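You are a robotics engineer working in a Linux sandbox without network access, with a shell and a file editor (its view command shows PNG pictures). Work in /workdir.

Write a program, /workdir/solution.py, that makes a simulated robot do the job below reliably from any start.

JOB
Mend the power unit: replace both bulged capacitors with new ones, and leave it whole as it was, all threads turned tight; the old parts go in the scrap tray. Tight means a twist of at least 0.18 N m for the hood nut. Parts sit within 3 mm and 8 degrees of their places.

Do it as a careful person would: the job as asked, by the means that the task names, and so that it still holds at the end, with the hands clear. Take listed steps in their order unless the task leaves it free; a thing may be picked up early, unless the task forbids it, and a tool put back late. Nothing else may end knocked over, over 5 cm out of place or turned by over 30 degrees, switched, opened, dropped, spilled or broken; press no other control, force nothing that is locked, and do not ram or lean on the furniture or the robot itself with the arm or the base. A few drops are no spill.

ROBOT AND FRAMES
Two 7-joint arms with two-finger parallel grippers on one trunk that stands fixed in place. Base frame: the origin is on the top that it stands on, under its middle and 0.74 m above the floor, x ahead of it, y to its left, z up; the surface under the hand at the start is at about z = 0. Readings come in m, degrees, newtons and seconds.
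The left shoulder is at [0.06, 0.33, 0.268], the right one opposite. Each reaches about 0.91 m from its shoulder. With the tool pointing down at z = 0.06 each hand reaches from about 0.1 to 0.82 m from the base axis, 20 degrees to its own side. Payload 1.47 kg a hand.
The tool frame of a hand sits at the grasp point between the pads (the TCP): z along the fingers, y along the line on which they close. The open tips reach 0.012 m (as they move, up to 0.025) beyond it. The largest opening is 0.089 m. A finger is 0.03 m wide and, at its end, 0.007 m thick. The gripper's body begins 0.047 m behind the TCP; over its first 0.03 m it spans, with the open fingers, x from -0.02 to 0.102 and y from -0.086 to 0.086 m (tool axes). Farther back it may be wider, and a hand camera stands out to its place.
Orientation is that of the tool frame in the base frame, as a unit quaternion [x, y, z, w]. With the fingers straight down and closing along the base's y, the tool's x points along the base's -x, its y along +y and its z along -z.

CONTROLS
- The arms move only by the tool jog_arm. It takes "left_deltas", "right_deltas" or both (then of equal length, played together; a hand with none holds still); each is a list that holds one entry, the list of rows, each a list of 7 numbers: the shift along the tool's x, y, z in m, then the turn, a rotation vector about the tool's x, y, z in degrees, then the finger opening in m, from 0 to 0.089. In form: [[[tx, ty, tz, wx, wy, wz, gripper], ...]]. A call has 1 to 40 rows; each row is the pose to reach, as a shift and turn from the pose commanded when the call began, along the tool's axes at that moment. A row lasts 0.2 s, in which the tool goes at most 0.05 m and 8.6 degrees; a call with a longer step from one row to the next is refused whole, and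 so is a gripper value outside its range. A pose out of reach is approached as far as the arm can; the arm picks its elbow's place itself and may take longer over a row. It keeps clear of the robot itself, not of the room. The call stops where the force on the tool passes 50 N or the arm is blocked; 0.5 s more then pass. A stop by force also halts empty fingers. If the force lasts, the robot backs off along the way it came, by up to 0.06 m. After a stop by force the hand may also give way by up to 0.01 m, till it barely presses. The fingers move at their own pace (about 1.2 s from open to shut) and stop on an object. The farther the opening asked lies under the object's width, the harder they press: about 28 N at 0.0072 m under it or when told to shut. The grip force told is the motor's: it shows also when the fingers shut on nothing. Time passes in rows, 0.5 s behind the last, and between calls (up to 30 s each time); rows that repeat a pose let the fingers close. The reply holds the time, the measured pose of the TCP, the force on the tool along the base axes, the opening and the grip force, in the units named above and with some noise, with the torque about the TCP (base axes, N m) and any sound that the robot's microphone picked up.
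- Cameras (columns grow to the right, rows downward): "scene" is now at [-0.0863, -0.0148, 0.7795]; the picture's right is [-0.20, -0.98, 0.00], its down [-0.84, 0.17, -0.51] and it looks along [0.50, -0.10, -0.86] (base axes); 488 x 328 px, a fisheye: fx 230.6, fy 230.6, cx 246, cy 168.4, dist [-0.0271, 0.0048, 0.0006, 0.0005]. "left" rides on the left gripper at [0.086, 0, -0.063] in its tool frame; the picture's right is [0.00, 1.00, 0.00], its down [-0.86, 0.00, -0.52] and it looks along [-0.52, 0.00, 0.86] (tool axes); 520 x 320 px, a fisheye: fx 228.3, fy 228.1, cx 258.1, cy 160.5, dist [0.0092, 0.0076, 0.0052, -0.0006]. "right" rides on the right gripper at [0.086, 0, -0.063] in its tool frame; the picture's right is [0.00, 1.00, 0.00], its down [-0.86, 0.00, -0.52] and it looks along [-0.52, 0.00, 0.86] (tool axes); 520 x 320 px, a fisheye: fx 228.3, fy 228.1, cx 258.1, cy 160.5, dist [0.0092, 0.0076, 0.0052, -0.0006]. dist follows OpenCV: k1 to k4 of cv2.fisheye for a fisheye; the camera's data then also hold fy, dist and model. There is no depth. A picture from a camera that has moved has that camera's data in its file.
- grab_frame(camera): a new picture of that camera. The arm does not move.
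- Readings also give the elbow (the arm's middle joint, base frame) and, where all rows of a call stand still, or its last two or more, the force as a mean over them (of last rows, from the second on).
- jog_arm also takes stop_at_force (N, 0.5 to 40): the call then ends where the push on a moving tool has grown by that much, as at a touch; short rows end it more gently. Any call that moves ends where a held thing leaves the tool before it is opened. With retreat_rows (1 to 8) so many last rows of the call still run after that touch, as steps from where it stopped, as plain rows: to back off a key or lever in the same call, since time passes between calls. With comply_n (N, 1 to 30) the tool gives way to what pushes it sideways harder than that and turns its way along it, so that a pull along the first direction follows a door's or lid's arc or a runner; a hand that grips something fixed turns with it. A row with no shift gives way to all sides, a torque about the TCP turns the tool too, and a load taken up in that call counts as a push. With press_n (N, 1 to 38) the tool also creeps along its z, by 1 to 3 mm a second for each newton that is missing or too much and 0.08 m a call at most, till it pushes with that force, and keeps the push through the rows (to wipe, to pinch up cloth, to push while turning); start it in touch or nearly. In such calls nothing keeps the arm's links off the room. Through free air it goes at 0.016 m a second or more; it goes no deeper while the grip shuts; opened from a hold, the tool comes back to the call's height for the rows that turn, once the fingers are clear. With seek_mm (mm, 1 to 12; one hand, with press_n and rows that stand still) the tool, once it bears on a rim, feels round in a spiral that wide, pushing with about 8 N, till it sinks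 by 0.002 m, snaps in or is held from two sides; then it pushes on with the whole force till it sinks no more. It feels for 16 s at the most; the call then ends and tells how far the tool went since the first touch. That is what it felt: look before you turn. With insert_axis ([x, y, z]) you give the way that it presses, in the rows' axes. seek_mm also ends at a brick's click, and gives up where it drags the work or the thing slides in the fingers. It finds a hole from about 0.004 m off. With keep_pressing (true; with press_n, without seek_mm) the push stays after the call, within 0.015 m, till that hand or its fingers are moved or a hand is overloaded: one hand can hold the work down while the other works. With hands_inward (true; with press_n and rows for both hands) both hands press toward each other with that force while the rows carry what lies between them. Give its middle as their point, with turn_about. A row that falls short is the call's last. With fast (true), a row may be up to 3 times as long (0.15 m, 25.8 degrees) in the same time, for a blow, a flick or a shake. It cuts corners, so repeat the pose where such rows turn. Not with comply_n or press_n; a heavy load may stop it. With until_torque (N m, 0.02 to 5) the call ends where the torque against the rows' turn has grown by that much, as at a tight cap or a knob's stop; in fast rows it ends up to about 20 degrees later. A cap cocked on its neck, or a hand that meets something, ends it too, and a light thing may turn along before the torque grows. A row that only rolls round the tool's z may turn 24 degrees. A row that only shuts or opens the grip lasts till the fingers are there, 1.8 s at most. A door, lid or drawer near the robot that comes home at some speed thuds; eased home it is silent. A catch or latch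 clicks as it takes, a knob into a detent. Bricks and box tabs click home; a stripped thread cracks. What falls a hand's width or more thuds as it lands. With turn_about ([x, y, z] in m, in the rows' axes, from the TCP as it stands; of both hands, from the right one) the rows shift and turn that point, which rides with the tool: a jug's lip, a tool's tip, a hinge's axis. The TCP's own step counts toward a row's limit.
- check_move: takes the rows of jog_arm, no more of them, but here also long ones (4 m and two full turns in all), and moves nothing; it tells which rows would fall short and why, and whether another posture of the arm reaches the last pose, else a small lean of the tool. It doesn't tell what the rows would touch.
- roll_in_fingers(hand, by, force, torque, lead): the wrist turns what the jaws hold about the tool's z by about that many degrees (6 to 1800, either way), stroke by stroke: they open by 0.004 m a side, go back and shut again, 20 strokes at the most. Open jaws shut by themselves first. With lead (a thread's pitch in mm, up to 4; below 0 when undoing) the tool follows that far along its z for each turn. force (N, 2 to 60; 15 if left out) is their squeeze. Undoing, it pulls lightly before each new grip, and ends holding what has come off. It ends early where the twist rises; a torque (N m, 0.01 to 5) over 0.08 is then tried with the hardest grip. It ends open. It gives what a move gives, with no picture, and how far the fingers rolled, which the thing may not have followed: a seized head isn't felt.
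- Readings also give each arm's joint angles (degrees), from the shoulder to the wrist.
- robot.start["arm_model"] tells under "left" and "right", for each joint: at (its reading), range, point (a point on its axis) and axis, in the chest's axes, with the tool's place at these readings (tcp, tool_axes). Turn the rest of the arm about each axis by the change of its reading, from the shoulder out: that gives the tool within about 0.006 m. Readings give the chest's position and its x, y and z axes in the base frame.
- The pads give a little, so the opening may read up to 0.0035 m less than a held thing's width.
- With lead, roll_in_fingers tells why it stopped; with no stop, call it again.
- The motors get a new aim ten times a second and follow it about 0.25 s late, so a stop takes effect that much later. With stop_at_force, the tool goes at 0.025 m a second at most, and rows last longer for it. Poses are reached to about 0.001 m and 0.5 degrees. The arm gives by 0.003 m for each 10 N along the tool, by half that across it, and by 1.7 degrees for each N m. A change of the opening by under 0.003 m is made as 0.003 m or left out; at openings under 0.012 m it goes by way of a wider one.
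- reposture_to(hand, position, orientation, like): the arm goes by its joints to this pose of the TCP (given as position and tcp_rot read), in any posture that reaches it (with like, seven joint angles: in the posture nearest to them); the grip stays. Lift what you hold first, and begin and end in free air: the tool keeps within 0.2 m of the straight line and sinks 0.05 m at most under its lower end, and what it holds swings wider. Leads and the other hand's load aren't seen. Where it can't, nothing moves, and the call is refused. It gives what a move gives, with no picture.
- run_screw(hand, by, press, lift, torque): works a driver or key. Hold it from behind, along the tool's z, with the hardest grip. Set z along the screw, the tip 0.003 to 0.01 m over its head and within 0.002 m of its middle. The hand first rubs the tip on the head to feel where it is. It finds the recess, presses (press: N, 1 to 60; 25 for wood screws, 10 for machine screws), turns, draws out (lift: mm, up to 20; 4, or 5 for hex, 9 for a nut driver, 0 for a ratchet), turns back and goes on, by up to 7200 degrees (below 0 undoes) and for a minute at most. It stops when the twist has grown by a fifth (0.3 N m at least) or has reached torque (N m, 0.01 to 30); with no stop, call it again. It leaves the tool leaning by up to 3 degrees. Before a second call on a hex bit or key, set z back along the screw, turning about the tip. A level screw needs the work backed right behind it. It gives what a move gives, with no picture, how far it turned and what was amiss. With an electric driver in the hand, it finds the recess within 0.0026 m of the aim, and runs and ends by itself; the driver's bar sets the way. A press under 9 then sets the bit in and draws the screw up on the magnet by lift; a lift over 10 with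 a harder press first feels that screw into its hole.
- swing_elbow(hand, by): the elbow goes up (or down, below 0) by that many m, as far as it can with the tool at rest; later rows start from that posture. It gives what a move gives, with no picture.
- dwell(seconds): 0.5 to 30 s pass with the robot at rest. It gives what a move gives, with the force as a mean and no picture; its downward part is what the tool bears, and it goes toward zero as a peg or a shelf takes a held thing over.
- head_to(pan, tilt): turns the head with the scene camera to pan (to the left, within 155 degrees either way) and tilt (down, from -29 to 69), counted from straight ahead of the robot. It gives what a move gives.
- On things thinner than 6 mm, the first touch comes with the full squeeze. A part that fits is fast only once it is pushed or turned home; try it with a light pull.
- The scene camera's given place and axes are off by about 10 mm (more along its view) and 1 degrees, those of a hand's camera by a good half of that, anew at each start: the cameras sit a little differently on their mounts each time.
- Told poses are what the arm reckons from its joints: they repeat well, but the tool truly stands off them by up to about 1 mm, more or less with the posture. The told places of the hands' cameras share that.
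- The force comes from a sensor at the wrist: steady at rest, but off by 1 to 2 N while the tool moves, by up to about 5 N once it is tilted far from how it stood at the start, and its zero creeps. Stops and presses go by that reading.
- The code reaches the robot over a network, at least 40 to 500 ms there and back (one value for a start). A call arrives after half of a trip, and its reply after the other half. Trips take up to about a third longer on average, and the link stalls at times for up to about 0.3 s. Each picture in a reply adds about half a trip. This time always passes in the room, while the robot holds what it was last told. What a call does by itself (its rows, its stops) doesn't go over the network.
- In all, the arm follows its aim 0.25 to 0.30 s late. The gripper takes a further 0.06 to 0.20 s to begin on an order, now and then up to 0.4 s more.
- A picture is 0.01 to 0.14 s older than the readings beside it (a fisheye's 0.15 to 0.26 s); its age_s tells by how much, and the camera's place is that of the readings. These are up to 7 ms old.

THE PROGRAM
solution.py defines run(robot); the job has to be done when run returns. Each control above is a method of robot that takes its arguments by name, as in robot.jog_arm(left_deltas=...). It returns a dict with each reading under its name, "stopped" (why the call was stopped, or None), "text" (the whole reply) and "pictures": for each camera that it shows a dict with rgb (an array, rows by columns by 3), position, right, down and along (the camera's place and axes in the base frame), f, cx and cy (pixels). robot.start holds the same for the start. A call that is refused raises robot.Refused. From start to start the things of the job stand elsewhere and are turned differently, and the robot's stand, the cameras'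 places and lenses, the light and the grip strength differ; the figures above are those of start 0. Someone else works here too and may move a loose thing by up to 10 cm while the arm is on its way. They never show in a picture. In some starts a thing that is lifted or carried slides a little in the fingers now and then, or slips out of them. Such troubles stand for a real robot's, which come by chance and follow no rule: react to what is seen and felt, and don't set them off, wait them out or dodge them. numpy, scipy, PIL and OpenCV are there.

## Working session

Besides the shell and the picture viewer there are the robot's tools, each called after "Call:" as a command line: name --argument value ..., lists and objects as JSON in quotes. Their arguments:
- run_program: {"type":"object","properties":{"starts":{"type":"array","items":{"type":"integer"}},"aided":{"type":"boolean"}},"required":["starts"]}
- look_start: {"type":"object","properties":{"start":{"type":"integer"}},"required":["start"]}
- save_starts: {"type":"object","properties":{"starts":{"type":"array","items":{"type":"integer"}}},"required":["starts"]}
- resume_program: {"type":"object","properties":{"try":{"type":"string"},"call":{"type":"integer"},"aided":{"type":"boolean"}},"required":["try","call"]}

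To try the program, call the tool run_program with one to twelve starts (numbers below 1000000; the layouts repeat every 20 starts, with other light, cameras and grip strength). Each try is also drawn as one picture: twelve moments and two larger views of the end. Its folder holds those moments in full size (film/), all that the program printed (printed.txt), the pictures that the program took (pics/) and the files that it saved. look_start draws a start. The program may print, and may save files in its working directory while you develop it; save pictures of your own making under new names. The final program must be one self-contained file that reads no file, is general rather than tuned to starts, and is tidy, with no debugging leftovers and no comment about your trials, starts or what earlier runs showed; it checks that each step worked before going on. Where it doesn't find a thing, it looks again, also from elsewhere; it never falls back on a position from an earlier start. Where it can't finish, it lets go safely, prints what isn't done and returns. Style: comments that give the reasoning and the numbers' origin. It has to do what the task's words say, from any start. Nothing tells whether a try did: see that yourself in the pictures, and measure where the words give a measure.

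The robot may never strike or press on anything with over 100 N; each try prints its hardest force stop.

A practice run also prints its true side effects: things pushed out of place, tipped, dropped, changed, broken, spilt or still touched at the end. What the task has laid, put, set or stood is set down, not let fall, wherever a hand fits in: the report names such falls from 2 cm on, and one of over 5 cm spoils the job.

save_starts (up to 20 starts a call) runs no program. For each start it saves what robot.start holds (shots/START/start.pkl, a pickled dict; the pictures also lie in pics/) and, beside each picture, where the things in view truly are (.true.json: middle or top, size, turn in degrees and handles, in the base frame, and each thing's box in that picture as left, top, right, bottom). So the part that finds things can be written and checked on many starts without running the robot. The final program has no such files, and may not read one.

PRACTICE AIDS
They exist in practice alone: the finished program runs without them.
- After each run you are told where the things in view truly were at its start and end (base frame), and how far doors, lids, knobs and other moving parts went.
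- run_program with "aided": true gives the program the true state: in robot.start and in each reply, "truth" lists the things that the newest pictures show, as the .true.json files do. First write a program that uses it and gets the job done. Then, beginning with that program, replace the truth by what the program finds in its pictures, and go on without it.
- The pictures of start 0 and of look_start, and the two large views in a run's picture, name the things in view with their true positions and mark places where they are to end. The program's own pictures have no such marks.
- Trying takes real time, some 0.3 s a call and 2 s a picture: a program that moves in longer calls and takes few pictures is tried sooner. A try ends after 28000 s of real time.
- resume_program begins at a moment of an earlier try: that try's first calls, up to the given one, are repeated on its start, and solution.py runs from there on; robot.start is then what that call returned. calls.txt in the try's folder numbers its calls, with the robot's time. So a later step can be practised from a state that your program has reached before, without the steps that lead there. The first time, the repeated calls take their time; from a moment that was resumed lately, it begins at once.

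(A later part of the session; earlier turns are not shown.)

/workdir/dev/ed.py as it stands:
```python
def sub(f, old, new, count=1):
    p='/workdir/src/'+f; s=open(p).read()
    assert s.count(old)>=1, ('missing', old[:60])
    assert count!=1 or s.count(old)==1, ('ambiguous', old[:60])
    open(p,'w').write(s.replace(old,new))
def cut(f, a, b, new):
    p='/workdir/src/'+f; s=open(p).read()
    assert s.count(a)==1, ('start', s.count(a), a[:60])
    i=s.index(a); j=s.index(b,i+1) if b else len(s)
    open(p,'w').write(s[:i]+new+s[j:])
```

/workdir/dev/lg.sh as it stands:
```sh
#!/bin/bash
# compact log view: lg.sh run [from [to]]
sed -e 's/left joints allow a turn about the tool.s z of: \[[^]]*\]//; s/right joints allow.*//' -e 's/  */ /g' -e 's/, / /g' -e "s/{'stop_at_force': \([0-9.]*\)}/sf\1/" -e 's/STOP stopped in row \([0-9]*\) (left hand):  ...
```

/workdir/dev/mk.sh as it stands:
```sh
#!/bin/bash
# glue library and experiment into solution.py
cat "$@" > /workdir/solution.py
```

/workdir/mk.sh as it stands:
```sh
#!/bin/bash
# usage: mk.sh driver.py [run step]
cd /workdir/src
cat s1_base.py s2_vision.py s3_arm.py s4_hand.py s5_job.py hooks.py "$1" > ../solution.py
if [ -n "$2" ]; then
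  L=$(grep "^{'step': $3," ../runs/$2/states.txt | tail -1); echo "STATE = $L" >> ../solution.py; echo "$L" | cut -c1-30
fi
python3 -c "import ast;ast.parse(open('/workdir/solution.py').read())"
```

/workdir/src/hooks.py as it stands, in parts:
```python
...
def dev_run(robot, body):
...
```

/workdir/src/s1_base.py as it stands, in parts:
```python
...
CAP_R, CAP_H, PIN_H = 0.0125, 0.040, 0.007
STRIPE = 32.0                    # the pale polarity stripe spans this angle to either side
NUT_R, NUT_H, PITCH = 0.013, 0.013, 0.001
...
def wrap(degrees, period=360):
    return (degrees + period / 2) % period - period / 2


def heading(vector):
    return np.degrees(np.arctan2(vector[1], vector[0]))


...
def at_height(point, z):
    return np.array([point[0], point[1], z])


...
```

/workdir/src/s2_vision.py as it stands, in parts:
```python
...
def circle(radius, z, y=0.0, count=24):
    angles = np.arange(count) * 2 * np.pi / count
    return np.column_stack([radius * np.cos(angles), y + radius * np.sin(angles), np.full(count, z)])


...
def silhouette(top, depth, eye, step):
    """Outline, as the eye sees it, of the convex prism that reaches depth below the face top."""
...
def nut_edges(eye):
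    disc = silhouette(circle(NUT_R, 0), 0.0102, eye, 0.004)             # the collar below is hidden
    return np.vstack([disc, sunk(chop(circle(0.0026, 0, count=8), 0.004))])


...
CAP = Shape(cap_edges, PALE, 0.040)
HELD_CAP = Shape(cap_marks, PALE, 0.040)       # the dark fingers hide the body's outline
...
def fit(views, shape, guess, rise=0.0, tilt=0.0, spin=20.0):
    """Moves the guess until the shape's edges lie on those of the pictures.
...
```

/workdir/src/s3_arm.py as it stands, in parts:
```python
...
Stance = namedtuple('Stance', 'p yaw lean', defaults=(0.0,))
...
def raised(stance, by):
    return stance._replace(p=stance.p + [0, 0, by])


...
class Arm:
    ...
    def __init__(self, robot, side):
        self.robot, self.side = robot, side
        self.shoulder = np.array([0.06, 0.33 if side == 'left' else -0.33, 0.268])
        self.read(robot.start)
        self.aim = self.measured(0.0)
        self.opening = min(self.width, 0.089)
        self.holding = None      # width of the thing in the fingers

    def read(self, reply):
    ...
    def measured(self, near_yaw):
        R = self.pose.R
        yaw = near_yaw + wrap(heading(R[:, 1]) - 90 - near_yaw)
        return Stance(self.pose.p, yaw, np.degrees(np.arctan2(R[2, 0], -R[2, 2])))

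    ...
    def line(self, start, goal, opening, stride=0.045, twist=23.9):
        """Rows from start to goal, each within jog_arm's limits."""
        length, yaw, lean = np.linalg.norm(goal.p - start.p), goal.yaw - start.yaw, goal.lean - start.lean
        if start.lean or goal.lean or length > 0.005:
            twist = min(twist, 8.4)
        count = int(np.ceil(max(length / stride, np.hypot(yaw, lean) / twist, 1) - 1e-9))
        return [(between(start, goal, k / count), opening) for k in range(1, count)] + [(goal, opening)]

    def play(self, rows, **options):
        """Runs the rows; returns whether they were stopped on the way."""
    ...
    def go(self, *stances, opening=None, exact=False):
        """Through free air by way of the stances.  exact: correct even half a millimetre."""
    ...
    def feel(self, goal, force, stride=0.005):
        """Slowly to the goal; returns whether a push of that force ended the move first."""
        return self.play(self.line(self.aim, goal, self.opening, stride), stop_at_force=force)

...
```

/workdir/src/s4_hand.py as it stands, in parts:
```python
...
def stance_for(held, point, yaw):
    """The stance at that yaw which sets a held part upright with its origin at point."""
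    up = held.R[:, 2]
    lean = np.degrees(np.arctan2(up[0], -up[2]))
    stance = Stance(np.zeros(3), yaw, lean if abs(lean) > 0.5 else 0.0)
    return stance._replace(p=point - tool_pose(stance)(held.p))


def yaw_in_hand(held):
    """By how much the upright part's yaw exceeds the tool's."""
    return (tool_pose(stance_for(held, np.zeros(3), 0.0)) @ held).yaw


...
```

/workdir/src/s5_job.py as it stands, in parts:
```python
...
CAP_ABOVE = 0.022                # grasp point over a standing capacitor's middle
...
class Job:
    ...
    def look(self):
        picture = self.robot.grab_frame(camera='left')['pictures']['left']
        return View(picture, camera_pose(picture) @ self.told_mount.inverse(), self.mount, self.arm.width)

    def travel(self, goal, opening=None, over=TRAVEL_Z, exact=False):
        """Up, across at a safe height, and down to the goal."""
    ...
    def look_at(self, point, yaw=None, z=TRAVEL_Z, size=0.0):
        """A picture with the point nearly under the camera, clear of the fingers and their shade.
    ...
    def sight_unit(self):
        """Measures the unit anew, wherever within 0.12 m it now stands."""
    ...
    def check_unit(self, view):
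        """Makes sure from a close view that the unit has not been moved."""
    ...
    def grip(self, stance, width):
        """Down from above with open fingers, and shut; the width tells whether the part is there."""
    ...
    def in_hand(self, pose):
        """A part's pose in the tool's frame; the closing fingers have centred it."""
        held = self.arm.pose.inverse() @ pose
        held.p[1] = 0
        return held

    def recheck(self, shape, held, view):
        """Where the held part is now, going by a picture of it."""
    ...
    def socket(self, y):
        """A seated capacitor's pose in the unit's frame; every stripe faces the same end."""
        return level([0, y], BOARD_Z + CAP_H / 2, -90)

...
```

View /workdir/view/a.png

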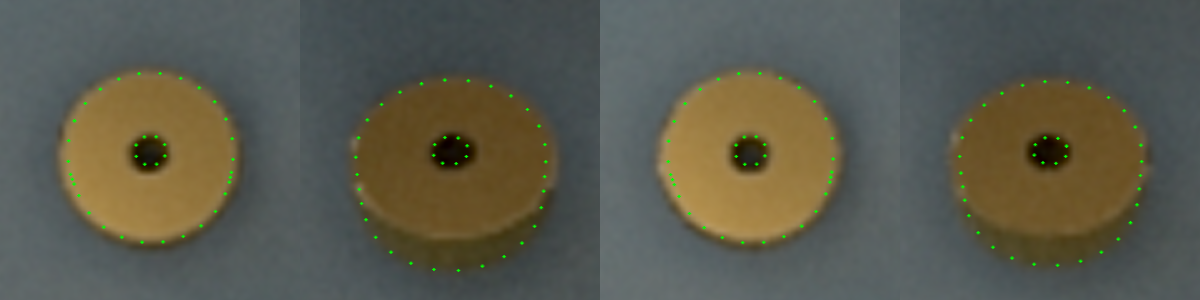

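```bash
cd /workdir; python3 - <<'E'
exec(open('/workdir/dev/ed.py').read())
sub('s1_base.py','STRIPE = 32.0','STRIPE = 27.5')
sub('s2_vision.py',"silhouette(circle(NUT_R, 0), 0.0102, eye, 0.004)             # the collar below is hidden","silhouette(circle(0.0136, 0), 0.0102, eye, 0.004)            # over the knurl; the collar is hidden")
sub('s2_vision.py',"circle(0.0026, 0, count=8)","circle(0.003, 0, count=8)")
sub('s3_arm.py',"        self.aim = self.measured(0.0)\n","        # Yaws are counted so that the wrist is in the middle with the camera away from the shoulder.\n        self.aim = self.measured(self.joints[6] + heading(self.pose.p - self.shoulder) + 180)\n")
E
cat > src/d_x.py <<'E'
def body(job):
    a=job.arm; r=job.robot; N=job.note
    job.sight_unit()
    y=0.022; cap=job.unit@job.socket(y)
    st=Stance(cap.p+[0,0,CAP_ABOVE],cap.yaw+180)
    over=job.look_at(cap.p,z=0.125)
    job.travel(raised(st,0.04),0.035); v=job.look(); job.check_unit(v)
    for vs,rise in (([v],0),([over],0),([v,over],0.003)):
        m=fit(vs,CAP,cap,rise=rise); N('pre',m.quality,(m.pose.p-cap.p)*1000,m.pose.yaw-cap.yaw)
    a.go(raised(st,0.02),exact=True); job.grip(st,0.025)
    held=job.in_hand(cap); N('F',a.force)
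    held=job.recheck(HELD_CAP,held,job.look())
    inward=(a.shoulder-st.p)*[1,1,0]; inward/=np.linalg.norm(inward)
    def pull():
        a.feel(raised(a.aim._replace(p=at_height(a.aim.p,st.p[2])),0.011),25,stride=0.003)
    def approach(dx,dy,dyaw):
        nonlocal held
        s=stance_for(held,cap.p,cap.yaw-yaw_in_hand(held)+360*round((st.yaw-cap.yaw+yaw_in_hand(held))/360))
        a.go(raised(s,0.011)); held=job.recheck(HELD_CAP,held,job.look())
        s=stance_for(held,cap.p+[dx/1000,dy/1000,0],s.yaw+wrap(cap.yaw-yaw_in_hand(held)-s.yaw)+dyaw)
        a.go(raised(s,0.0095),exact=True)
        a.feel(raised(s,0.004),3,stride=0.0015); N('touch',(a.pose.p-s.p)*1000,a.force)
        return s
    def tilted(s):
        p0=a.aim; p1=p0._replace(p=p0.p+inward*0.0018-[0,0,0.0045]); p2=raised(p1,-0.008)
        a.play(a.line(p0,p1,0,0.001)+a.line(p1,p2,0,0.001),stop_at_force=22)
    def comply(s):
        a.play([(a.aim,0)]*8,press_n=18,comply_n=1); a.aim=a.measured(a.aim.yaw)._replace(lean=0.0)
    def steps(s):
        for k in range(11):
            a.play([(a.aim._replace(p=a.aim.p+inward*0.0004*(k<5)-[0,0,0.001]),0)]*2); N('step',k,(a.pose.p-s.p)*1000,a.force)
            if a.force[2]>24: break
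    def trial(fn,dx,dy,dyaw):
        s=approach(dx,dy,dyaw); fn(s); z=a.pose.p[2]-s.p[2]
        N('RESULT',fn.__name__,dx,dy,dyaw,'IN' if z<0.0025 else 'out',(a.pose.p-s.p)*1000,a.force,'snap' in a.text)
        pull()
    pull()
    trial(steps,0,0,0); trial(comply,0,0,0)
    for d in ((0,0,0),(1,0,0),(-1,0,0),(0,1,0),(0,-1,0),(0,0,3),(0,0,-3),(1.6,0,0),(-1.6,0,0),(0,1.6,0),(0,-1.6,0),(0,0,6),(0,0,-6),(2.3,0,0),(0,2.3,0),(-2.3,0,0),(0,-2.3,0)):
        trial(tilted,*d)
def run(robot): dev_run(robot, body)
E
./mk.sh d_x.py 016_start41 7
```

```text
{'step': 7, 'n': 102, 'job': {
```

Call:
resume_program --try "016_start41" --call 102 --aided true

```text
start 41: the program ran to its end; ended at 500 s after 162 calls; force stops 0; side effects: pu cap1 is still touched; picture: runs/017_start41/film.png
truly, at the start (base frame, m): vented hood middle [0.399, 0.05, 0.062], turned -90.0 degrees; capacitor middle [0.269, -0.13, 0.02], turned -45.0 degrees; capacitor middle [0.319, -0.21, 0.041], turned -90.0 degrees; hood nut middle [0.399, 0.148, 0.083], turned -90.0 degrees; hood nut middle [0.399, -0.048, 0.083], turned -90.0 degrees; scrap top [0.397, -0.24, 0.012], turned -95.0 degrees; scrap tray middle [0.397, -0.24, 0.02], turned -95.0 degrees; power unit leaflet middle [0.635, 0.05, 0.141], turned -90.0 degrees; power unit middle [0.399, 0.05, 0.05], turned -90.0 degrees; power job board middle [0.474, 0.05, 0.012], turned -90.0 degrees; caddy leaflet middle [0.529, -0.6, 0.133], turned -90.0 degrees
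truly, at the end (base frame, m): clamp bar middle [0.394, 0.386, 0.012], turned 0.0 degrees; vented hood middle [0.394, 0.254, 0.043], turned 0.0 degrees; capacitor middle [0.269, -0.131, 0.02], turned -45.0 degrees; capacitor middle [0.397, 0.072, 0.056], turned -90.0 degrees; capacitor middle [0.319, -0.21, 0.041], turned -90.0 degrees; capacitor middle [0.397, -0.014, 0.043], turned -89.0 degrees; bulged capacitor middle [0.395, 0.118, 0.043], turned -89.0 degrees; bulged capacitor middle [0.396, 0.03, 0.043], turned -89.0 degrees; scrap top [0.397, -0.24, 0.012], turned -95.0 degrees; power unit middle [0.396, 0.052, 0.05], turned -89.0 degrees; power job board middle [0.474, 0.05, 0.012], turned -90.0 degrees; power unit leaflet middle [0.635, 0.05, 0.141], turned -90.0 degrees; scrap tray middle [0.397, -0.24, 0.02], turned -95.0 degrees; pocket torch middle [0.085, -0.635, 0.048], turned -86.0 degrees; valve carton middle [0.015, -0.635, 0.038], turned -86.0 degrees; screen cloth middle [0.293, -0.736, 0.02], its own corners [[0.177, -0.691, 0.001], [0.224, -0.81, 0.001], [0.358, -0.753, 0.001], [0.304, -0.635, 0.001]], 20% lying open
END ok 499.8 []
```

```bash
cd /workdir; ls runs | tail -1; dev/lg.sh $(ls runs | tail -1) | grep '^[*=a-zE]' | cut -c1-140 | sed 's/ was .*loose/ L/'
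```

```text
017_start41
* /workdir/runs/017_start41
* sight 0.81 [-0.18 0.32 0. ] -0.007576
* unit 0.58 [-0.09 0.53 0. ] 0.003634
* pre 0.60 [ 0.25 -0.1 -0. ] -0.70
* pre 0.74 [-0.05 -0.54 0. ] 1.89
* pre 0.66 [ 0.04 -0.75 0.71] 0.62
* F [-1.1 0. 0.4]
* held 0.79 0.77 [-0.07 -0.97 22.2 ] 179.77 L [ 1.82 -0.88 21.2 ] [-1.21 -0.14]
* held 0.87 0.90 [-0.11 -0.99 22.2 ] 179.60 L [-0.62 -0.86 22.63] [-0.14 -0.12]
* touch [ 0.73 -0.01 7.5 ] [0.4 0. 0.3]
* step 0 [ 0.43 -0.01 7.9 ] [2.3 0.5 1.9]
* step 1 [ 0.43 -0.01 7.1 ] [2.5 0.8 2.8]
* step 2 [ 0.43 -0.01 6.7 ] [ 2.3 -0.5 3.2]
* step 3 [0.23 0.09 6.3 ] [ 3.4 -0.7 4.6]
* step 4 [ 0.23 -0.01 6.3 ] [ 3.4 -0.6 4.9]
* step 5 [ 0.23 -0.01 6.1 ] [ 2.7 -0.2 7.1]
* step 6 [0.43 0.09 5.5 ] [2. 0.5 8.8]
* step 7 [0.43 0.09 5.4 ] [1.8 0.9 9.7]
* step 8 [ 0.23 -0.01 4.3 ] [ 1.8 0.9 10. ]
* step 9 [ 0.33 -0.01 3.9 ] [ 1.1 1.1 11.6]
* step 10 [0.43 0.09 3.1 ] [ 0.1 1.7 13.6]
* RESULT steps 0 0 0 out [0.43 0.09 3.1 ] [ 0.1 1.7 13.6] False
* held 0.88 0.90 [-0.11 -0.89 22.2 ] 179.98 L [-0.65 -0.85 22.6 ] [ 0.07 -0.01]
* touch [ 0.64 -0.11 7.8 ] [0.7 0.2 0. ]
* RESULT comply 0 0 0 IN [ 0.64 -0.11 -0.1 ] [-2.4 1.3 18.6] True
* held 0.81 0.86 [-0.29 -0.77 22.2 ] -179.13 L [-0.59 -0.85 22.68] [-0.77 0.33]
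* touch [0.82 0.55 7.1 ] [0.2 0. 0.7]
* RESULT tilted 0 0 0 out [-0.18 0.95 6.7 ] [-0.2 -0.4 0.7] False
* held 0.86 0.89 [-0.05 -0.88 22.2 ] -179.81 L [ 2.28 -0.84 21. ] [-1.52 -0.08]
* touch [0.22 0.02 6.8 ] [0.2 0. 0.5]
* RESULT tilted 1 0 0 out [-0.38 0.92 6.8 ] [-0.3 0.1 1.1] False
* held 0.85 0.90 [-0.1 -0.91 22.2 ] -179.92 L [ 2. -0.88 21.02] [-1.1 -0.14]
* touch [-0.15 -0.02 6.9 ] [ 0.2 0. -0.3]
* RESULT tilted -1 0 0 out [-1.35 1.78 7. ] [-2.1 1. 2. ] False
* held 0.86 0.87 [-0.14 -1.01 22.2 ] 179.78 L [ 2.63 -0.88 20.55] [-1.09 -0.36]
* touch [ 0.65 -0.19 6.6 ] [-0.2 0.3 0.6]
* RESULT tilted 0 1 0 out [-0.65 0.21 6.7 ] [ 0.2 -0.3 0.5] False
* held 0.85 0.89 [-0.3 -1.14 22.2 ] 178.98 L [ 2.03 -0.82 20.7 ] [-0.57 -0.88]
* touch [ 0.27 -0.01 6.6 ] [ 0. -0.2 0.4]
* RESULT tilted 0 -1 0 out [-0.63 -0.21 6.7 ] [0.1 0.2 0.6] False
* held 0.84 0.85 [-0.3 -1.13 22.2 ] 178.92 L [-0.51 -0.86 22.04] [ 0.83 -0.6 ]
* touch [-2.06 0.36 7.4 ] [-2.2 0.4 1.5]
* RESULT tilted 0 0 3 out [-2.06 0.56 7.3 ] [-1.1 -1.1 2. ] False
* held 0.87 0.84 [-0.56 -1.1 22.2 ] 178.89 L [ 2.5 -1.16 20.37] [-1.17 -0.57]
* touch [ 0.06 -0.6 6.4 ] [ 0.2 -0.2 0.5]
* RESULT tilted 0 0 -3 out [-1.74 1.1 7.2 ] [-3. 1.8 3.7] False
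* held 0.89 0.85 [-0.16 -1.12 22.2 ] 178.95 L [ 2.24 -1.14 20.29] [ 0.25 -0.65]
* touch [ 0.16 -0.35 6.5 ] [0.3 0. 0.4]
* RESULT tilted 1.60 0 0 out [-0.64 0.55 6.6 ] [0.1 0. 0.7] False
* held 0.82 0.82 [-0.16 -1.07 22.2 ] 179.04 L [ 2.22 -0.95 20.5 ] [-0.26 -0.61]
* touch [-0.59 -0.35 7.8 ] [-1.9 0. 0.9]
* RESULT tilted -1.60 0 0 IN [-0.79 0.65 -0.2 ] [-3.2 1.5 10.1] True
* held 0.79 0.82 [ 0.49 -1.01 22.2 ] 179.80 L [ 2.58 -1.1 20.28] [ 0.84 -0.04]
* touch [-0.25 -0.11 6.6 ] [0.3 0.2 0.3]
* RESULT tilted 0 1.60 0 out [-1.05 0.99 6.6 ] [-0.7 0.8 3.2] False
* held 0.78 0.90 [ 0.5 -1.01 22.2 ] 179.77 L [-1.17 -0.79 22.1 ] [ 3.34 -0.4 ]
* touch [-0.05 0.18 6.5 ] [0.2 0. 0.5]
* RESULT tilted 0 -1.60 0 out [-1.95 0.98 6.4 ] [-2.4 0.4 1.6] False
* held 0.81 0.84 [ 0.22 -1.11 22.19] 178.93 L [ 2.91 -1.23 19.91] [ 0.65 -0.6 ]
* touch [ 0.57 -0.51 6.41] [0.1 0.3 0.4]
* RESULT tilted 0 0 6 out [-1.23 -1.91 2.81] [-7.3 0.6 19.2] False
* held 0.71 0.81 [ 1.13 -1.1 22.19] 176.23 L [ 0.99 -1.07 19.64] [ 5.92 -0.51]
* touch [ 0.69 -0.4 5.41] [0.2 0. 0.2]
* RESULT tilted 0 0 -6 out [-0.81 1.1 5.21] [-0.4 0.3 0.4] False
* held 0.63 0.80 [ 1.09 -1.13 22.19] 176.18 L [ 1.08 -1.09 19.79] [ 5.39 -0.37]
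* touch [ 0.14 -0.34 5.51] [ 0.2 -0.1 0.3]
* RESULT tilted 2.30 0 0 out [-0.66 0.46 5.21] [0. 0.4 0.7] False
* held 0.63 0.84 [ 1.15 -0.99 22.2 ] 176.85 L [ 1.25 -1.1 19.64] [ 5.42 -0.23]
* touch [ 0.19 -0.62 5.2 ] [0.3 0.3 0.6]
* RESULT tilted 0 2.30 0 out [-1.01 0.38 5.3 ] [-0.3 -0.2 1. ] False
* held 0.63 0.85 [ 1.15 -0.93 22.2 ] 177.03 L [ 2.02 -1.19 19.21] [ 4.99 -0.09]
* touch [ 0.12 -0.23 5.3 ] [0. 0. 0.]
* RESULT tilted -2.30 0 0 out [-1.38 1.57 5.3 ] [0. 0.1 0.7] False
* held 0.62 0.82 [ 1.16 -1.02 22.2 ] 176.56 L [ 1.58 -1.19 19.37] [ 5.43 -0.12]
* touch [ 0.63 -0.52 5.2 ] [-0.1 0.2 0.4]
* RESULT tilted 0 -2.30 0 out [-0.87 0.38 5.2 ] [-0.1 -0.1 0.6] False
END ok 499.8
```

```bash
cd /workdir; wc -l src/*; cat mk.sh; cat src/s1_base.py
```

```text
    1 src/d_all.py
    1 src/d_open.py
    9 src/d_spare.py
   41 src/d_x.py
   78 src/hooks.py
   91 src/s1_base.py
  373 src/s2_vision.py
  163 src/s3_arm.py
   83 src/s4_hand.py
  770 src/s5_job.py
 1610 total
#!/bin/bash
# usage: mk.sh driver.py [run step]
cd /workdir/src
cat s1_base.py s2_vision.py s3_arm.py s4_hand.py s5_job.py hooks.py "$1" > ../solution.py
if [ -n "$2" ]; then
  L=$(grep "^{'step': $3," ../runs/$2/states.txt | tail -1); echo "STATE = $L" >> ../solution.py; echo "$L" | cut -c1-30
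fi
python3 -c "import ast;ast.parse(open('/workdir/solution.py').read())"
"""Mend the power unit: swap its two bulged capacitors for the spares and close it again.

The left hand does the work and its camera does the seeing.  Lengths are in m, angles in
degrees, forces in N.  Sizes of parts were measured in rectified pictures and by touch.
"""
from collections import namedtuple

import cv2
import numpy as np
from scipy.optimize import least_squares
from scipy.spatial.transform import Rotation

# ---------------------------------------------------------------------------- the parts

MAT_Z = 0.008                    # top of the job board; the table round it is at 0
BASE_Z = 0.025                   # rim of the unit's base
BOARD_Z = 0.026                  # circuit board, on which the capacitors and the hood stand
BAR_Z = 0.075                    # top of the clamp bar in its place
HOOD_Z = 0.077                   # top of the hood in its place
STUD_Z = 0.092                   # tips of the two studs
HOLDER_Z = 0.024                 # top of the wooden holder for spares
TRAY_Z, TRAY_FLOOR_Z = 0.032, 0.012
STUDS = (0.098, -0.098)          # along the unit from its middle, like the sockets
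SOCKETS = (-0.066, -0.022, 0.022, 0.066)
HOLES = (-0.035, 0.035)          # along the holder from its middle
CAP_R, CAP_H, PIN_H = 0.0125, 0.040, 0.007
STRIPE = 27.5                    # the pale polarity stripe spans this angle to either side
NUT_R, NUT_H, PITCH = 0.013, 0.013, 0.001
BAR_H, HOOD_H = 0.008, 0.051
REACH_OF_TIPS = 0.025            # of the fingers beyond the grasp point, at the openings used here


def finger_thickness(up):
    """Of a finger with its links, that far up from its tip."""
    return np.interp(up, [0, 0.015, 0.035, 0.045, 0.06], [0.007, 0.010, 0.012, 0.025, 0.040])


# ---------------------------------------------------------------------------- geometry

def turn(axis, degrees):
    return Rotation.from_euler(axis, degrees, degrees=True).as_matrix()


def wrap(degrees, period=360):
    return (degrees + period / 2) % period - period / 2


def heading(vector):
    return np.degrees(np.arctan2(vector[1], vector[0]))


def apart(a, b):
    """Distance on the level."""
    return np.hypot(a[0] - b[0], a[1] - b[1])


def at_height(point, z):
    return np.array([point[0], point[1], z])


class Pose:
    """A place and an orientation; calling it takes local points to the outer frame."""

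    def __init__(self, p=(0, 0, 0), R=np.eye(3)):
        self.p, self.R = np.array(p, float), R

    def __call__(self, points):
        return self.p + np.asarray(points, float) @ self.R.T

    def __matmul__(self, other):
        return Pose(self(other.p), self.R @ other.R)

    def local(self, points):
        return (np.asarray(points, float) - self.p) @ self.R

    def inverse(self):
        return Pose(-self.p @ self.R, self.R.T)

    def nudged(self, step):
        """Shifted by step[:3] in the outer frame, turned by step[3:] about its own axes."""
        return Pose(self.p + step[:3], self.R @ Rotation.from_rotvec(step[3:], degrees=True).as_matrix())

    @property
    def yaw(self):
        return heading(self.R[:, 0])


def level(point, z, yaw):
    return Pose(at_height(point, z), turn('z', yaw))
```

```bash
cd /workdir; cat src/s2_vision.py
```

```text
# ---------------------------------------------------------------------------- shapes
# A shape lists the edges that an eye at a given place sees of a part, as short pieces in the
# part's own frame.  Seen from the eye, each piece has the higher "tone" on its left; the tone
# is a mix of red, green and blue that sets the part off from what lies round it.

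Shape = namedtuple('Shape', 'edges tone size')
PALE, WARM, RED = (0.3, 0.4, 0.3), (0.7, 0.6, -1.0), (1.2, -1.2, 0.0)


def chop(corners, step, closed=True):
    """The line through the corners, cut into pieces no longer than step."""
    corners = np.asarray(corners, float)
    starts, ends = (corners, np.roll(corners, -1, 0)) if closed else (corners[:-1], corners[1:])
    counts = np.maximum(np.ceil(np.linalg.norm(ends - starts, axis=1) / step), 1).astype(int)
    side = np.repeat(np.arange(len(starts)), counts)
    index = np.arange(len(side)) - np.repeat(np.cumsum(counts) - counts, counts)
    shares = (index[:, None] + [0, 1]) / counts[side, None]
    return starts[side, None] + shares[..., None] * (ends - starts)[side, None]


def circle(radius, z, y=0.0, count=24):
    angles = np.arange(count) * 2 * np.pi / count
    return np.column_stack([radius * np.cos(angles), y + radius * np.sin(angles), np.full(count, z)])


def rectangle(half_x, half_y, z, x=0.0, y=0.0):
    return np.array([[x + half_x, y + half_y, z], [x - half_x, y + half_y, z],
                     [x - half_x, y - half_y, z], [x + half_x, y - half_y, z]])


def silhouette(top, depth, eye, step):
    """Outline, as the eye sees it, of the convex prism that reaches depth below the face top."""
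    corners = np.vstack([top, top - [0, 0, depth]])
    ahead = corners.mean(0) - eye
    across = np.cross(ahead, np.eye(3)[np.argmin(np.abs(ahead))])
    seen = (corners - eye) @ np.column_stack([across, np.cross(across, ahead), ahead])
    flat = (seen[:, :2] / seen[:, 2:] * 1000).astype(np.float32)
    return chop(corners[cv2.convexHull(flat, returnPoints=False).ravel()], step)


def sunk(pieces):
    """The same edges with the lower tone inside: a hole, a slot or a dark body."""
    return pieces[:, ::-1]


# Four groups of eight vent slots; the origin is the middle of the hood's top.
VENTS = np.vstack([sunk(chop(rectangle(0.0212, 0.0012, 0, x, y + 0.00636 * (k - 3.5)), 0.011))
                   for x in (-0.0288, 0.0288) for y in (-0.0617, 0.0617) for k in range(8)])


def hood_edges(eye):
    return np.vstack([VENTS, chop(rectangle(0.063, 0.114, 0), 0.012)])


def base_edges(eye):
    """The open unit: the rim of its base, and the board but for the side of the heat sink."""
    return np.vstack([chop(rectangle(0.0688, 0.1217, 0), 0.005), chop(rectangle(0.058, 0.108, 0), 0.005, closed=False)])


def bar_edges(eye):
    parts = [silhouette(rectangle(0.008, 0.107, 0), BAR_H, eye, 0.004)]
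    for y in STUDS:
        # One sees through a hole between the near half of its top rim and the far half of
        # its lower rim, but only when looking down steeply.
        towards = eye - [0, y, 0]
        if np.hypot(*towards[:2]) < 0.6 * towards[2]:
            for z, side in ((0, 1), (-BAR_H, -1)):
                rim = chop(circle(0.004, z, y, 16), 0.004)
                parts.append(sunk(rim[side * (rim.mean(1) - [0, y, z]) @ towards > 0]))
    return np.vstack(parts)


def nut_edges(eye):
    disc = silhouette(circle(0.0136, 0), 0.0102, eye, 0.004)            # over the knurl; the collar is hidden
    return np.vstack([disc, sunk(chop(circle(0.003, 0, count=8), 0.004))])


def holder_edges(eye):
    body = silhouette(rectangle(0.018, 0.053, 0), HOLDER_Z - MAT_Z, eye, 0.004)
    return np.vstack([body] + [sunk(chop(circle(0.00825, 0, y, 16), 0.004)) for y in HOLES])


def tray_edges(eye):
    rim = np.vstack([circle(0.010, 0, count=12) + corner for corner in rectangle(0.038, 0.055, 0)])
    return silhouette(rim, TRAY_Z - MAT_Z, eye, 0.006)


def cap_marks(eye):
    """The pale stripe (towards x) and the bare top (towards z); the origin is the body's middle."""
    angles = np.radians(np.linspace(-STRIPE, STRIPE, 5))
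    arc = np.column_stack([CAP_R * np.cos(angles), CAP_R * np.sin(angles), np.full(5, 0.0012 - CAP_H / 2)])
    stripe = chop(np.vstack([arc, arc[::-1] * [1, 1, -1]]), 0.004)
    middles = stripe.mean(1)
    sight = (eye - middles) / np.linalg.norm(eye - middles, axis=1, keepdims=True)
    parts = [stripe[(middles * sight)[:, :2].sum(1) > 0.2 * CAP_R]]
    if eye[2] - CAP_H / 2 > 0.35 * np.linalg.norm(eye):
        parts.append(chop(circle(0.01065, CAP_H / 2), 0.004))
    return np.vstack(parts)


def cap_edges(eye):
    body = sunk(silhouette(circle(0.0123, CAP_H / 2), CAP_H, eye, 0.004))
    middles = body.mean(1)
    on_stripe = np.abs(heading(middles.T)) < STRIPE + 10
    return np.vstack([body[~on_stripe], cap_marks(eye)])


HOOD = Shape(hood_edges, PALE, 0.135)
BASE = Shape(base_edges, WARM, 0.145)
BAR = Shape(bar_edges, RED, 0.112)
NUT = Shape(nut_edges, WARM, 0.028)
HOLDER = Shape(holder_edges, WARM, 0.070)
TRAY = Shape(tray_edges, WARM, 0.100)
CAP = Shape(cap_edges, PALE, 0.040)
HELD_CAP = Shape(cap_marks, PALE, 0.040)       # the dark fingers hide the body's outline


def lying(towards, roll=0):
    """A capacitor on its side, its top pointing to the given heading; stripe up at roll 0."""
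    return turn('z', towards + 180) @ turn('y', -90) @ turn('z', roll)


# ---------------------------------------------------------------------------- seeing

Match = namedtuple('Match', 'pose quality evidence')
FAINT = 0.04                     # tone step per pixel, over brightness, that is half an edge


def sample(image, pixels):
    """Values of the image between its pixels; zero outside it."""
    flat = np.asarray(pixels, np.float32).reshape(-1, pixels.shape[-2], 2)
    values = cv2.remap(image, flat, None, cv2.INTER_CUBIC)
    return values.reshape(pixels.shape[:-1] + image.shape[2:])


def slopes(rgb, tone):
    """Gradient of a tone, relative to the brightness there so that shade does not matter."""
    smooth = cv2.GaussianBlur(rgb, (0, 0), 0.7)
    plane = smooth @ np.float32(tone)
    light = cv2.GaussianBlur(rgb.max(2), (0, 0), 3) + 12
    return np.dstack([cv2.Sobel(plane, cv2.CV_32F, 1, 0), cv2.Sobel(plane, cv2.CV_32F, 0, 1)]) / (8 * light[..., None])


def saturate(gradient):
    """Keeps an edge's direction and caps its strength, so that no one edge outvotes the rest."""
    return gradient / np.sqrt((gradient ** 2).sum(-1, keepdims=True) + FAINT ** 2)


class View:
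    """One picture of the hand's fisheye camera, with the tool's pose when it was taken."""

    def __init__(self, picture, tool, mount, opening):
        self.lens, self.rgb = picture, picture['rgb'].astype(np.float32)
        self.tool, self.eye, self.opening = tool, tool @ mount, opening
        self.gradients = {}

    def pixels(self, points):
        ray = self.eye.local(points)
        radius = np.hypot(ray[..., 0], ray[..., 1]) + 1e-12
        angle = np.arctan2(radius, ray[..., 2])
        scale = angle * np.polyval([*self.lens['dist'][::-1], 1], angle ** 2) / radius
        return ray[..., :2] * scale[..., None] * [self.lens['f'], self.lens['fy']] + [self.lens['cx'], self.lens['cy']]

    def shows(self, points):
        """Which points are in the picture and not behind a finger."""
        pixels = self.pixels(points)
        seen = np.all((pixels > 4) & (pixels < np.subtract(self.rgb.shape[1::-1], 5)), -1)
        eye = self.tool.local(self.eye.p)
        sight = self.tool.local(points) - eye
        for x in (0.015, 0.005, -0.005, -0.015):                        # slices through the fingers
            share = (x - eye[0]) / np.minimum(sight[..., 0], -1e-9)
            beside = np.abs(eye[1] + share * sight[..., 1]) - self.opening / 2
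            up = REACH_OF_TIPS - eye[2] - share * sight[..., 2]
            seen &= (share > 1) | (up < -0.002) | (beside < -0.001) | (beside > finger_thickness(up) + 0.002)
        return seen

    def colours(self, points):
        return sample(self.rgb, self.pixels(points))

    def gradient(self, tone):
        if tone not in self.gradients:
            self.gradients[tone] = slopes(self.rgb, tone)
        return self.gradients[tone]

    def plan(self, centre, half, step):
        """The level plane through centre as seen from above: x to the right, y upward."""
        offsets = np.arange(-half, half + 1) * step
        x, y = np.meshgrid(offsets, -offsets)
        return self.colours(centre + np.dstack([x, y, 0 * x]))


def left_normals(ends):
    """Normals, as long as the pieces, of pieces given in picture coordinates (rows downward)."""
    run = ends[:, 1] - ends[:, 0]
    return np.column_stack([run[:, 1], -run[:, 0]])


def search(view, shape, centre, reach, turns):
    """Slides the shape's edges over the level plane through centre, in each of the turns.

    Returns the placements within reach of centre that beat their neighbours, best first."""
    height = view.eye.p[2] - centre[2]
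    step = np.linalg.norm(view.eye.p - centre) / view.lens['f']         # about one pixel
    half, slide = int(shape.size / step), int(reach / step) + 1
    field = saturate(slopes(view.plan(centre, half + slide, step), shape.tone))
    field = cv2.GaussianBlur(field, (0, 0), 0.8)
    scores, lengths = [], []
    for R in turns:
        pose = Pose(centre, R)
        rays = pose(shape.edges(pose.local(view.eye.p))) - view.eye.p
        ends = (view.eye.p + rays * height / -rays[..., 2:] - centre)[..., :2] * [1, -1] / step
        normals = left_normals(ends)
        cells = np.clip(np.rint(ends.mean(1)).astype(int) + half, 0, 2 * half)
        kernel = np.zeros((2 * half + 1, 2 * half + 1, 2), np.float32)
        np.add.at(kernel, (cells[:, 1], cells[:, 0]), normals)
        lengths.append(np.linalg.norm(normals, axis=1).sum() + 1e-9)
        # Turns show different amounts of edge: prefer the one that explains the most of them.
        scores.append(cv2.matchTemplate(field, kernel, cv2.TM_CCORR) - np.float32(0.25 * lengths[-1]))
    best, which = np.max(scores, 0), np.argmax(scores, 0)
    rows, columns = np.nonzero(best == cv2.dilate(best, np.ones((int(0.02 / step) | 1,) * 2)))
    peaks = sorted(zip(best[rows, columns], rows, columns), reverse=True)[:4]
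    return [Match(Pose(centre + np.array([column - slide, slide - row, 0]) * step, turns[which[row, column]]),
                  score / lengths[which[row, column]] + 0.25, score) for score, row, column in peaks]


def trace(view, shape, pose, reach):
    """For each piece of edge in view, finds the steepest step of tone within reach (pixels).

    Returns the pieces' middles (own frame), normals and lengths (pixels), where along the
    normal the step lies, and how well the picture agrees with the edge as it is placed now."""
    pieces = shape.edges(pose.local(view.eye.p))
    pieces = pieces[view.shows(pose(pieces.mean(1)))]
    if not len(pieces):
        return None
    middles = pieces.mean(1)
    normals = left_normals(view.pixels(pose(pieces)))
    lengths = np.linalg.norm(normals, axis=1) + 1e-9
    normals /= lengths[:, None]
    offsets = np.arange(-reach, reach + 0.01, 0.125)
    spots = view.pixels(pose(middles))[:, None] + offsets[:, None] * normals[:, None]
    gradient = sample(view.gradient(shape.tone), spots)
    steepness = np.einsum('ijk,ik->ij', gradient, normals)
    peak = steepness.argmax(1)
    rows = np.arange(len(peak))
    agreement = np.einsum('ijk,ik->ij', saturate(gradient), normals)
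    found = np.clip(agreement[rows, peak], 0, 1) * (peak > 0) * (peak < len(offsets) - 1)
    goals = (spots[rows, peak] * normals).sum(1)
    return middles, normals, lengths, goals, found, agreement[:, len(offsets) // 2]


def fit(views, shape, guess, rise=0.0, tilt=0.0, spin=20.0):
    """Moves the guess until the shape's edges lie on those of the pictures.

    rise (m), tilt and spin (about the part's own z) say how far the guess may be off."""
    slack = np.maximum([0.01, 0.01, rise, tilt, tilt, spin], 1e-7)
    step = np.zeros(6)
    for reach in (3.0, 2.0, 1.5, 1.5):
        traces = [(view, trace(view, shape, guess.nudged(step * slack), reach)) for view in views]
        traces = [(view, found) for view, found in traces if found]

        def misfit(step):
            pose = guess.nudged(step * slack)
            return np.concatenate([step] + [((view.pixels(pose(middles)) * normals).sum(1) - goals) * found
                                            * np.sqrt(np.minimum(lengths, 6) / 2)
                                            for view, (middles, normals, lengths, goals, found, _) in traces])

        step = least_squares(misfit, step, loss='soft_l1', f_scale=0.5, max_nfev=6).x
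    pose = guess.nudged(step * slack)
    traces = [found for found in (trace(view, shape, pose, 0.125) for view in views) if found]
    lengths = np.concatenate([[0]] + [found[2] for found in traces])
    agreement = np.concatenate([[0]] + [found[5] for found in traces])
    whole = sum(np.linalg.norm(left_normals(view.pixels(pose(shape.edges(pose.local(view.eye.p))))), axis=1).sum()
                for view in views)
    # Edges outside the picture count half against the match, so that a sliver cannot pass.
    quality = lengths @ agreement / max((lengths.sum() + whole) / 2, 1)
    return Match(pose, quality, lengths @ (agreement - 0.4))


def refine(view, shape, guess, reach=0.012, rise=0.002):
    """Fits a shape that is expected within reach, and some degrees, of the guess."""
    turns = [guess.R @ turn('z', angle) for angle in range(-8, 9, 2)]
    return fit([view], shape, search(view, shape, guess.p, reach, turns)[0].pose, rise)


def scan(view, shape, centre, span, turns):
    """Rough placements within span of centre, best first.

    A part with some height looks different from place to place, so the area goes by tiles."""
    count = int(np.ceil(span / (1.2 * shape.size)))
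    offsets = (np.arange(count) * 2 + 1 - count) * span / count
    tiles = [centre + [x, y, 0] for x in offsets for y in offsets]
    return sorted((match for tile in tiles if count == 1 or view.shows(tile)
                   for match in search(view, shape, tile, span / count, turns)), key=lambda match: -match.evidence)


def pins_show(views, cap, end):
    """How clearly thin bright lines stand out beyond one end (-1 or 1) of a lying capacitor.

    Blue is used because the pins are bright in it and the wood and the tray are not."""
    clearest = 0.0
    for view in views:
        if end * cap.local(view.eye.p)[2] < -0.045:                     # the body hides that end
            continue
        side = np.cross(cap.R[:, 2], view.eye.p - cap.p)
        side /= np.linalg.norm(side)
        beyond = end * (CAP_H / 2 + np.linspace(0.002, 0.006, 5))
        points = cap.p + beyond[:, None, None] * cap.R[:, 2] + np.linspace(-0.009, 0.009, 37)[:, None] * side
        profile = view.colours(points)[..., 2].mean(0, keepdims=True)
        lines = cv2.morphologyEx(profile, cv2.MORPH_TOPHAT, np.ones((1, 9)))
        clearest = max(clearest, lines.max() / (profile.mean() + 12))
    return clearest


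def stained(views, cap):
    """Share of a capacitor's visible skin that is brown from leaking: (top, side)."""
    top = np.vstack([circle(radius, CAP_H / 2) for radius in (0.003, 0.005, 0.007, 0.0085)])
    side = np.vstack([circle(CAP_R, z, count=48) for z in np.linspace(-0.012, 0.016, 8)])
    shares = []
    for points, normals in ((top, np.array([0, 0, 1.0])), (side, side * [1, 1, 0] / CAP_R)):
        brown = [np.zeros(1)]
        for view in views:
            sight = cap.local(view.eye.p) - points
            facing = (sight * normals).sum(1) > 0.45 * np.linalg.norm(sight, axis=1)
            seen = cap(points[facing & view.shows(cap(points))])
            if len(seen):
                red, _, blue = view.colours(seen).T
                brown.append(red > 1.8 * blue + 8)
        shares.append(np.concatenate(brown).mean())
    return shares


def plain(view, place, half_x, half_y):
    """Whether the picture shows a level rectangle whole and without a sharp edge in it."""
    x, y = np.meshgrid(np.arange(-half_x, half_x, 0.002), np.arange(-half_y, half_y, 0.002))
    points = place(np.dstack([x, y, 0 * x]))
    if not view.shows(points).all():
        return False
    steep = [np.linalg.norm(sample(view.gradient(tone), view.pixels(points)), axis=-1) for tone in (PALE, WARM)]
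    return np.count_nonzero(np.maximum(*steep) > 1.5 * FAINT) < 5


def calibrate(views, mount, hood):
    """The camera's true seat on the hand and the hood's pose, from several views of the hood.

    The told seat is off by some millimetres, more than a pin's or a stud's play.  The hood's
    vents make a sharp pattern, and only the true seat lets all views agree on where it is."""
    marks = rectangle(0.05, 0.085, 0)
    for _ in range(2):
        views = [View(view.lens, view.tool, mount, view.opening) for view in views]
        seen = []
        for view in views:
            rough = [search(view, HOOD, hood.p + [0, 0, rise], 0.025, [hood.R @ turn('z', a) for a in (-2, 0, 2)])[0]
                     for rise in (-0.008, 0, 0.008)]
            match = fit([view], HOOD, max(rough, key=lambda m: m.quality).pose, rise=0.02, tilt=3)
            if match.quality > 0.4:
                seen.append((view, view.pixels(match.pose(marks))))
        if len(seen) < 4:
            return mount, hood, np.inf

        def solution(x):
            return mount.nudged(x[:6] * np.repeat([0.001, 1], 3)), hood.nudged([x[6] / 1000, x[7] / 1000, 0, 0, 0, x[8]])

        def misfit(x):
            seat, place = solution(x)
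            for view, _ in seen:
                view.eye = view.tool @ seat
            return np.concatenate([(view.pixels(place(marks)) - pixels).ravel() for view, pixels in seen])

        result = least_squares(misfit, np.zeros(9), loss='soft_l1', f_scale=0.5)
        mount, hood = solution(result.x)
    return mount, hood, np.sqrt(np.mean(result.fun ** 2))
```

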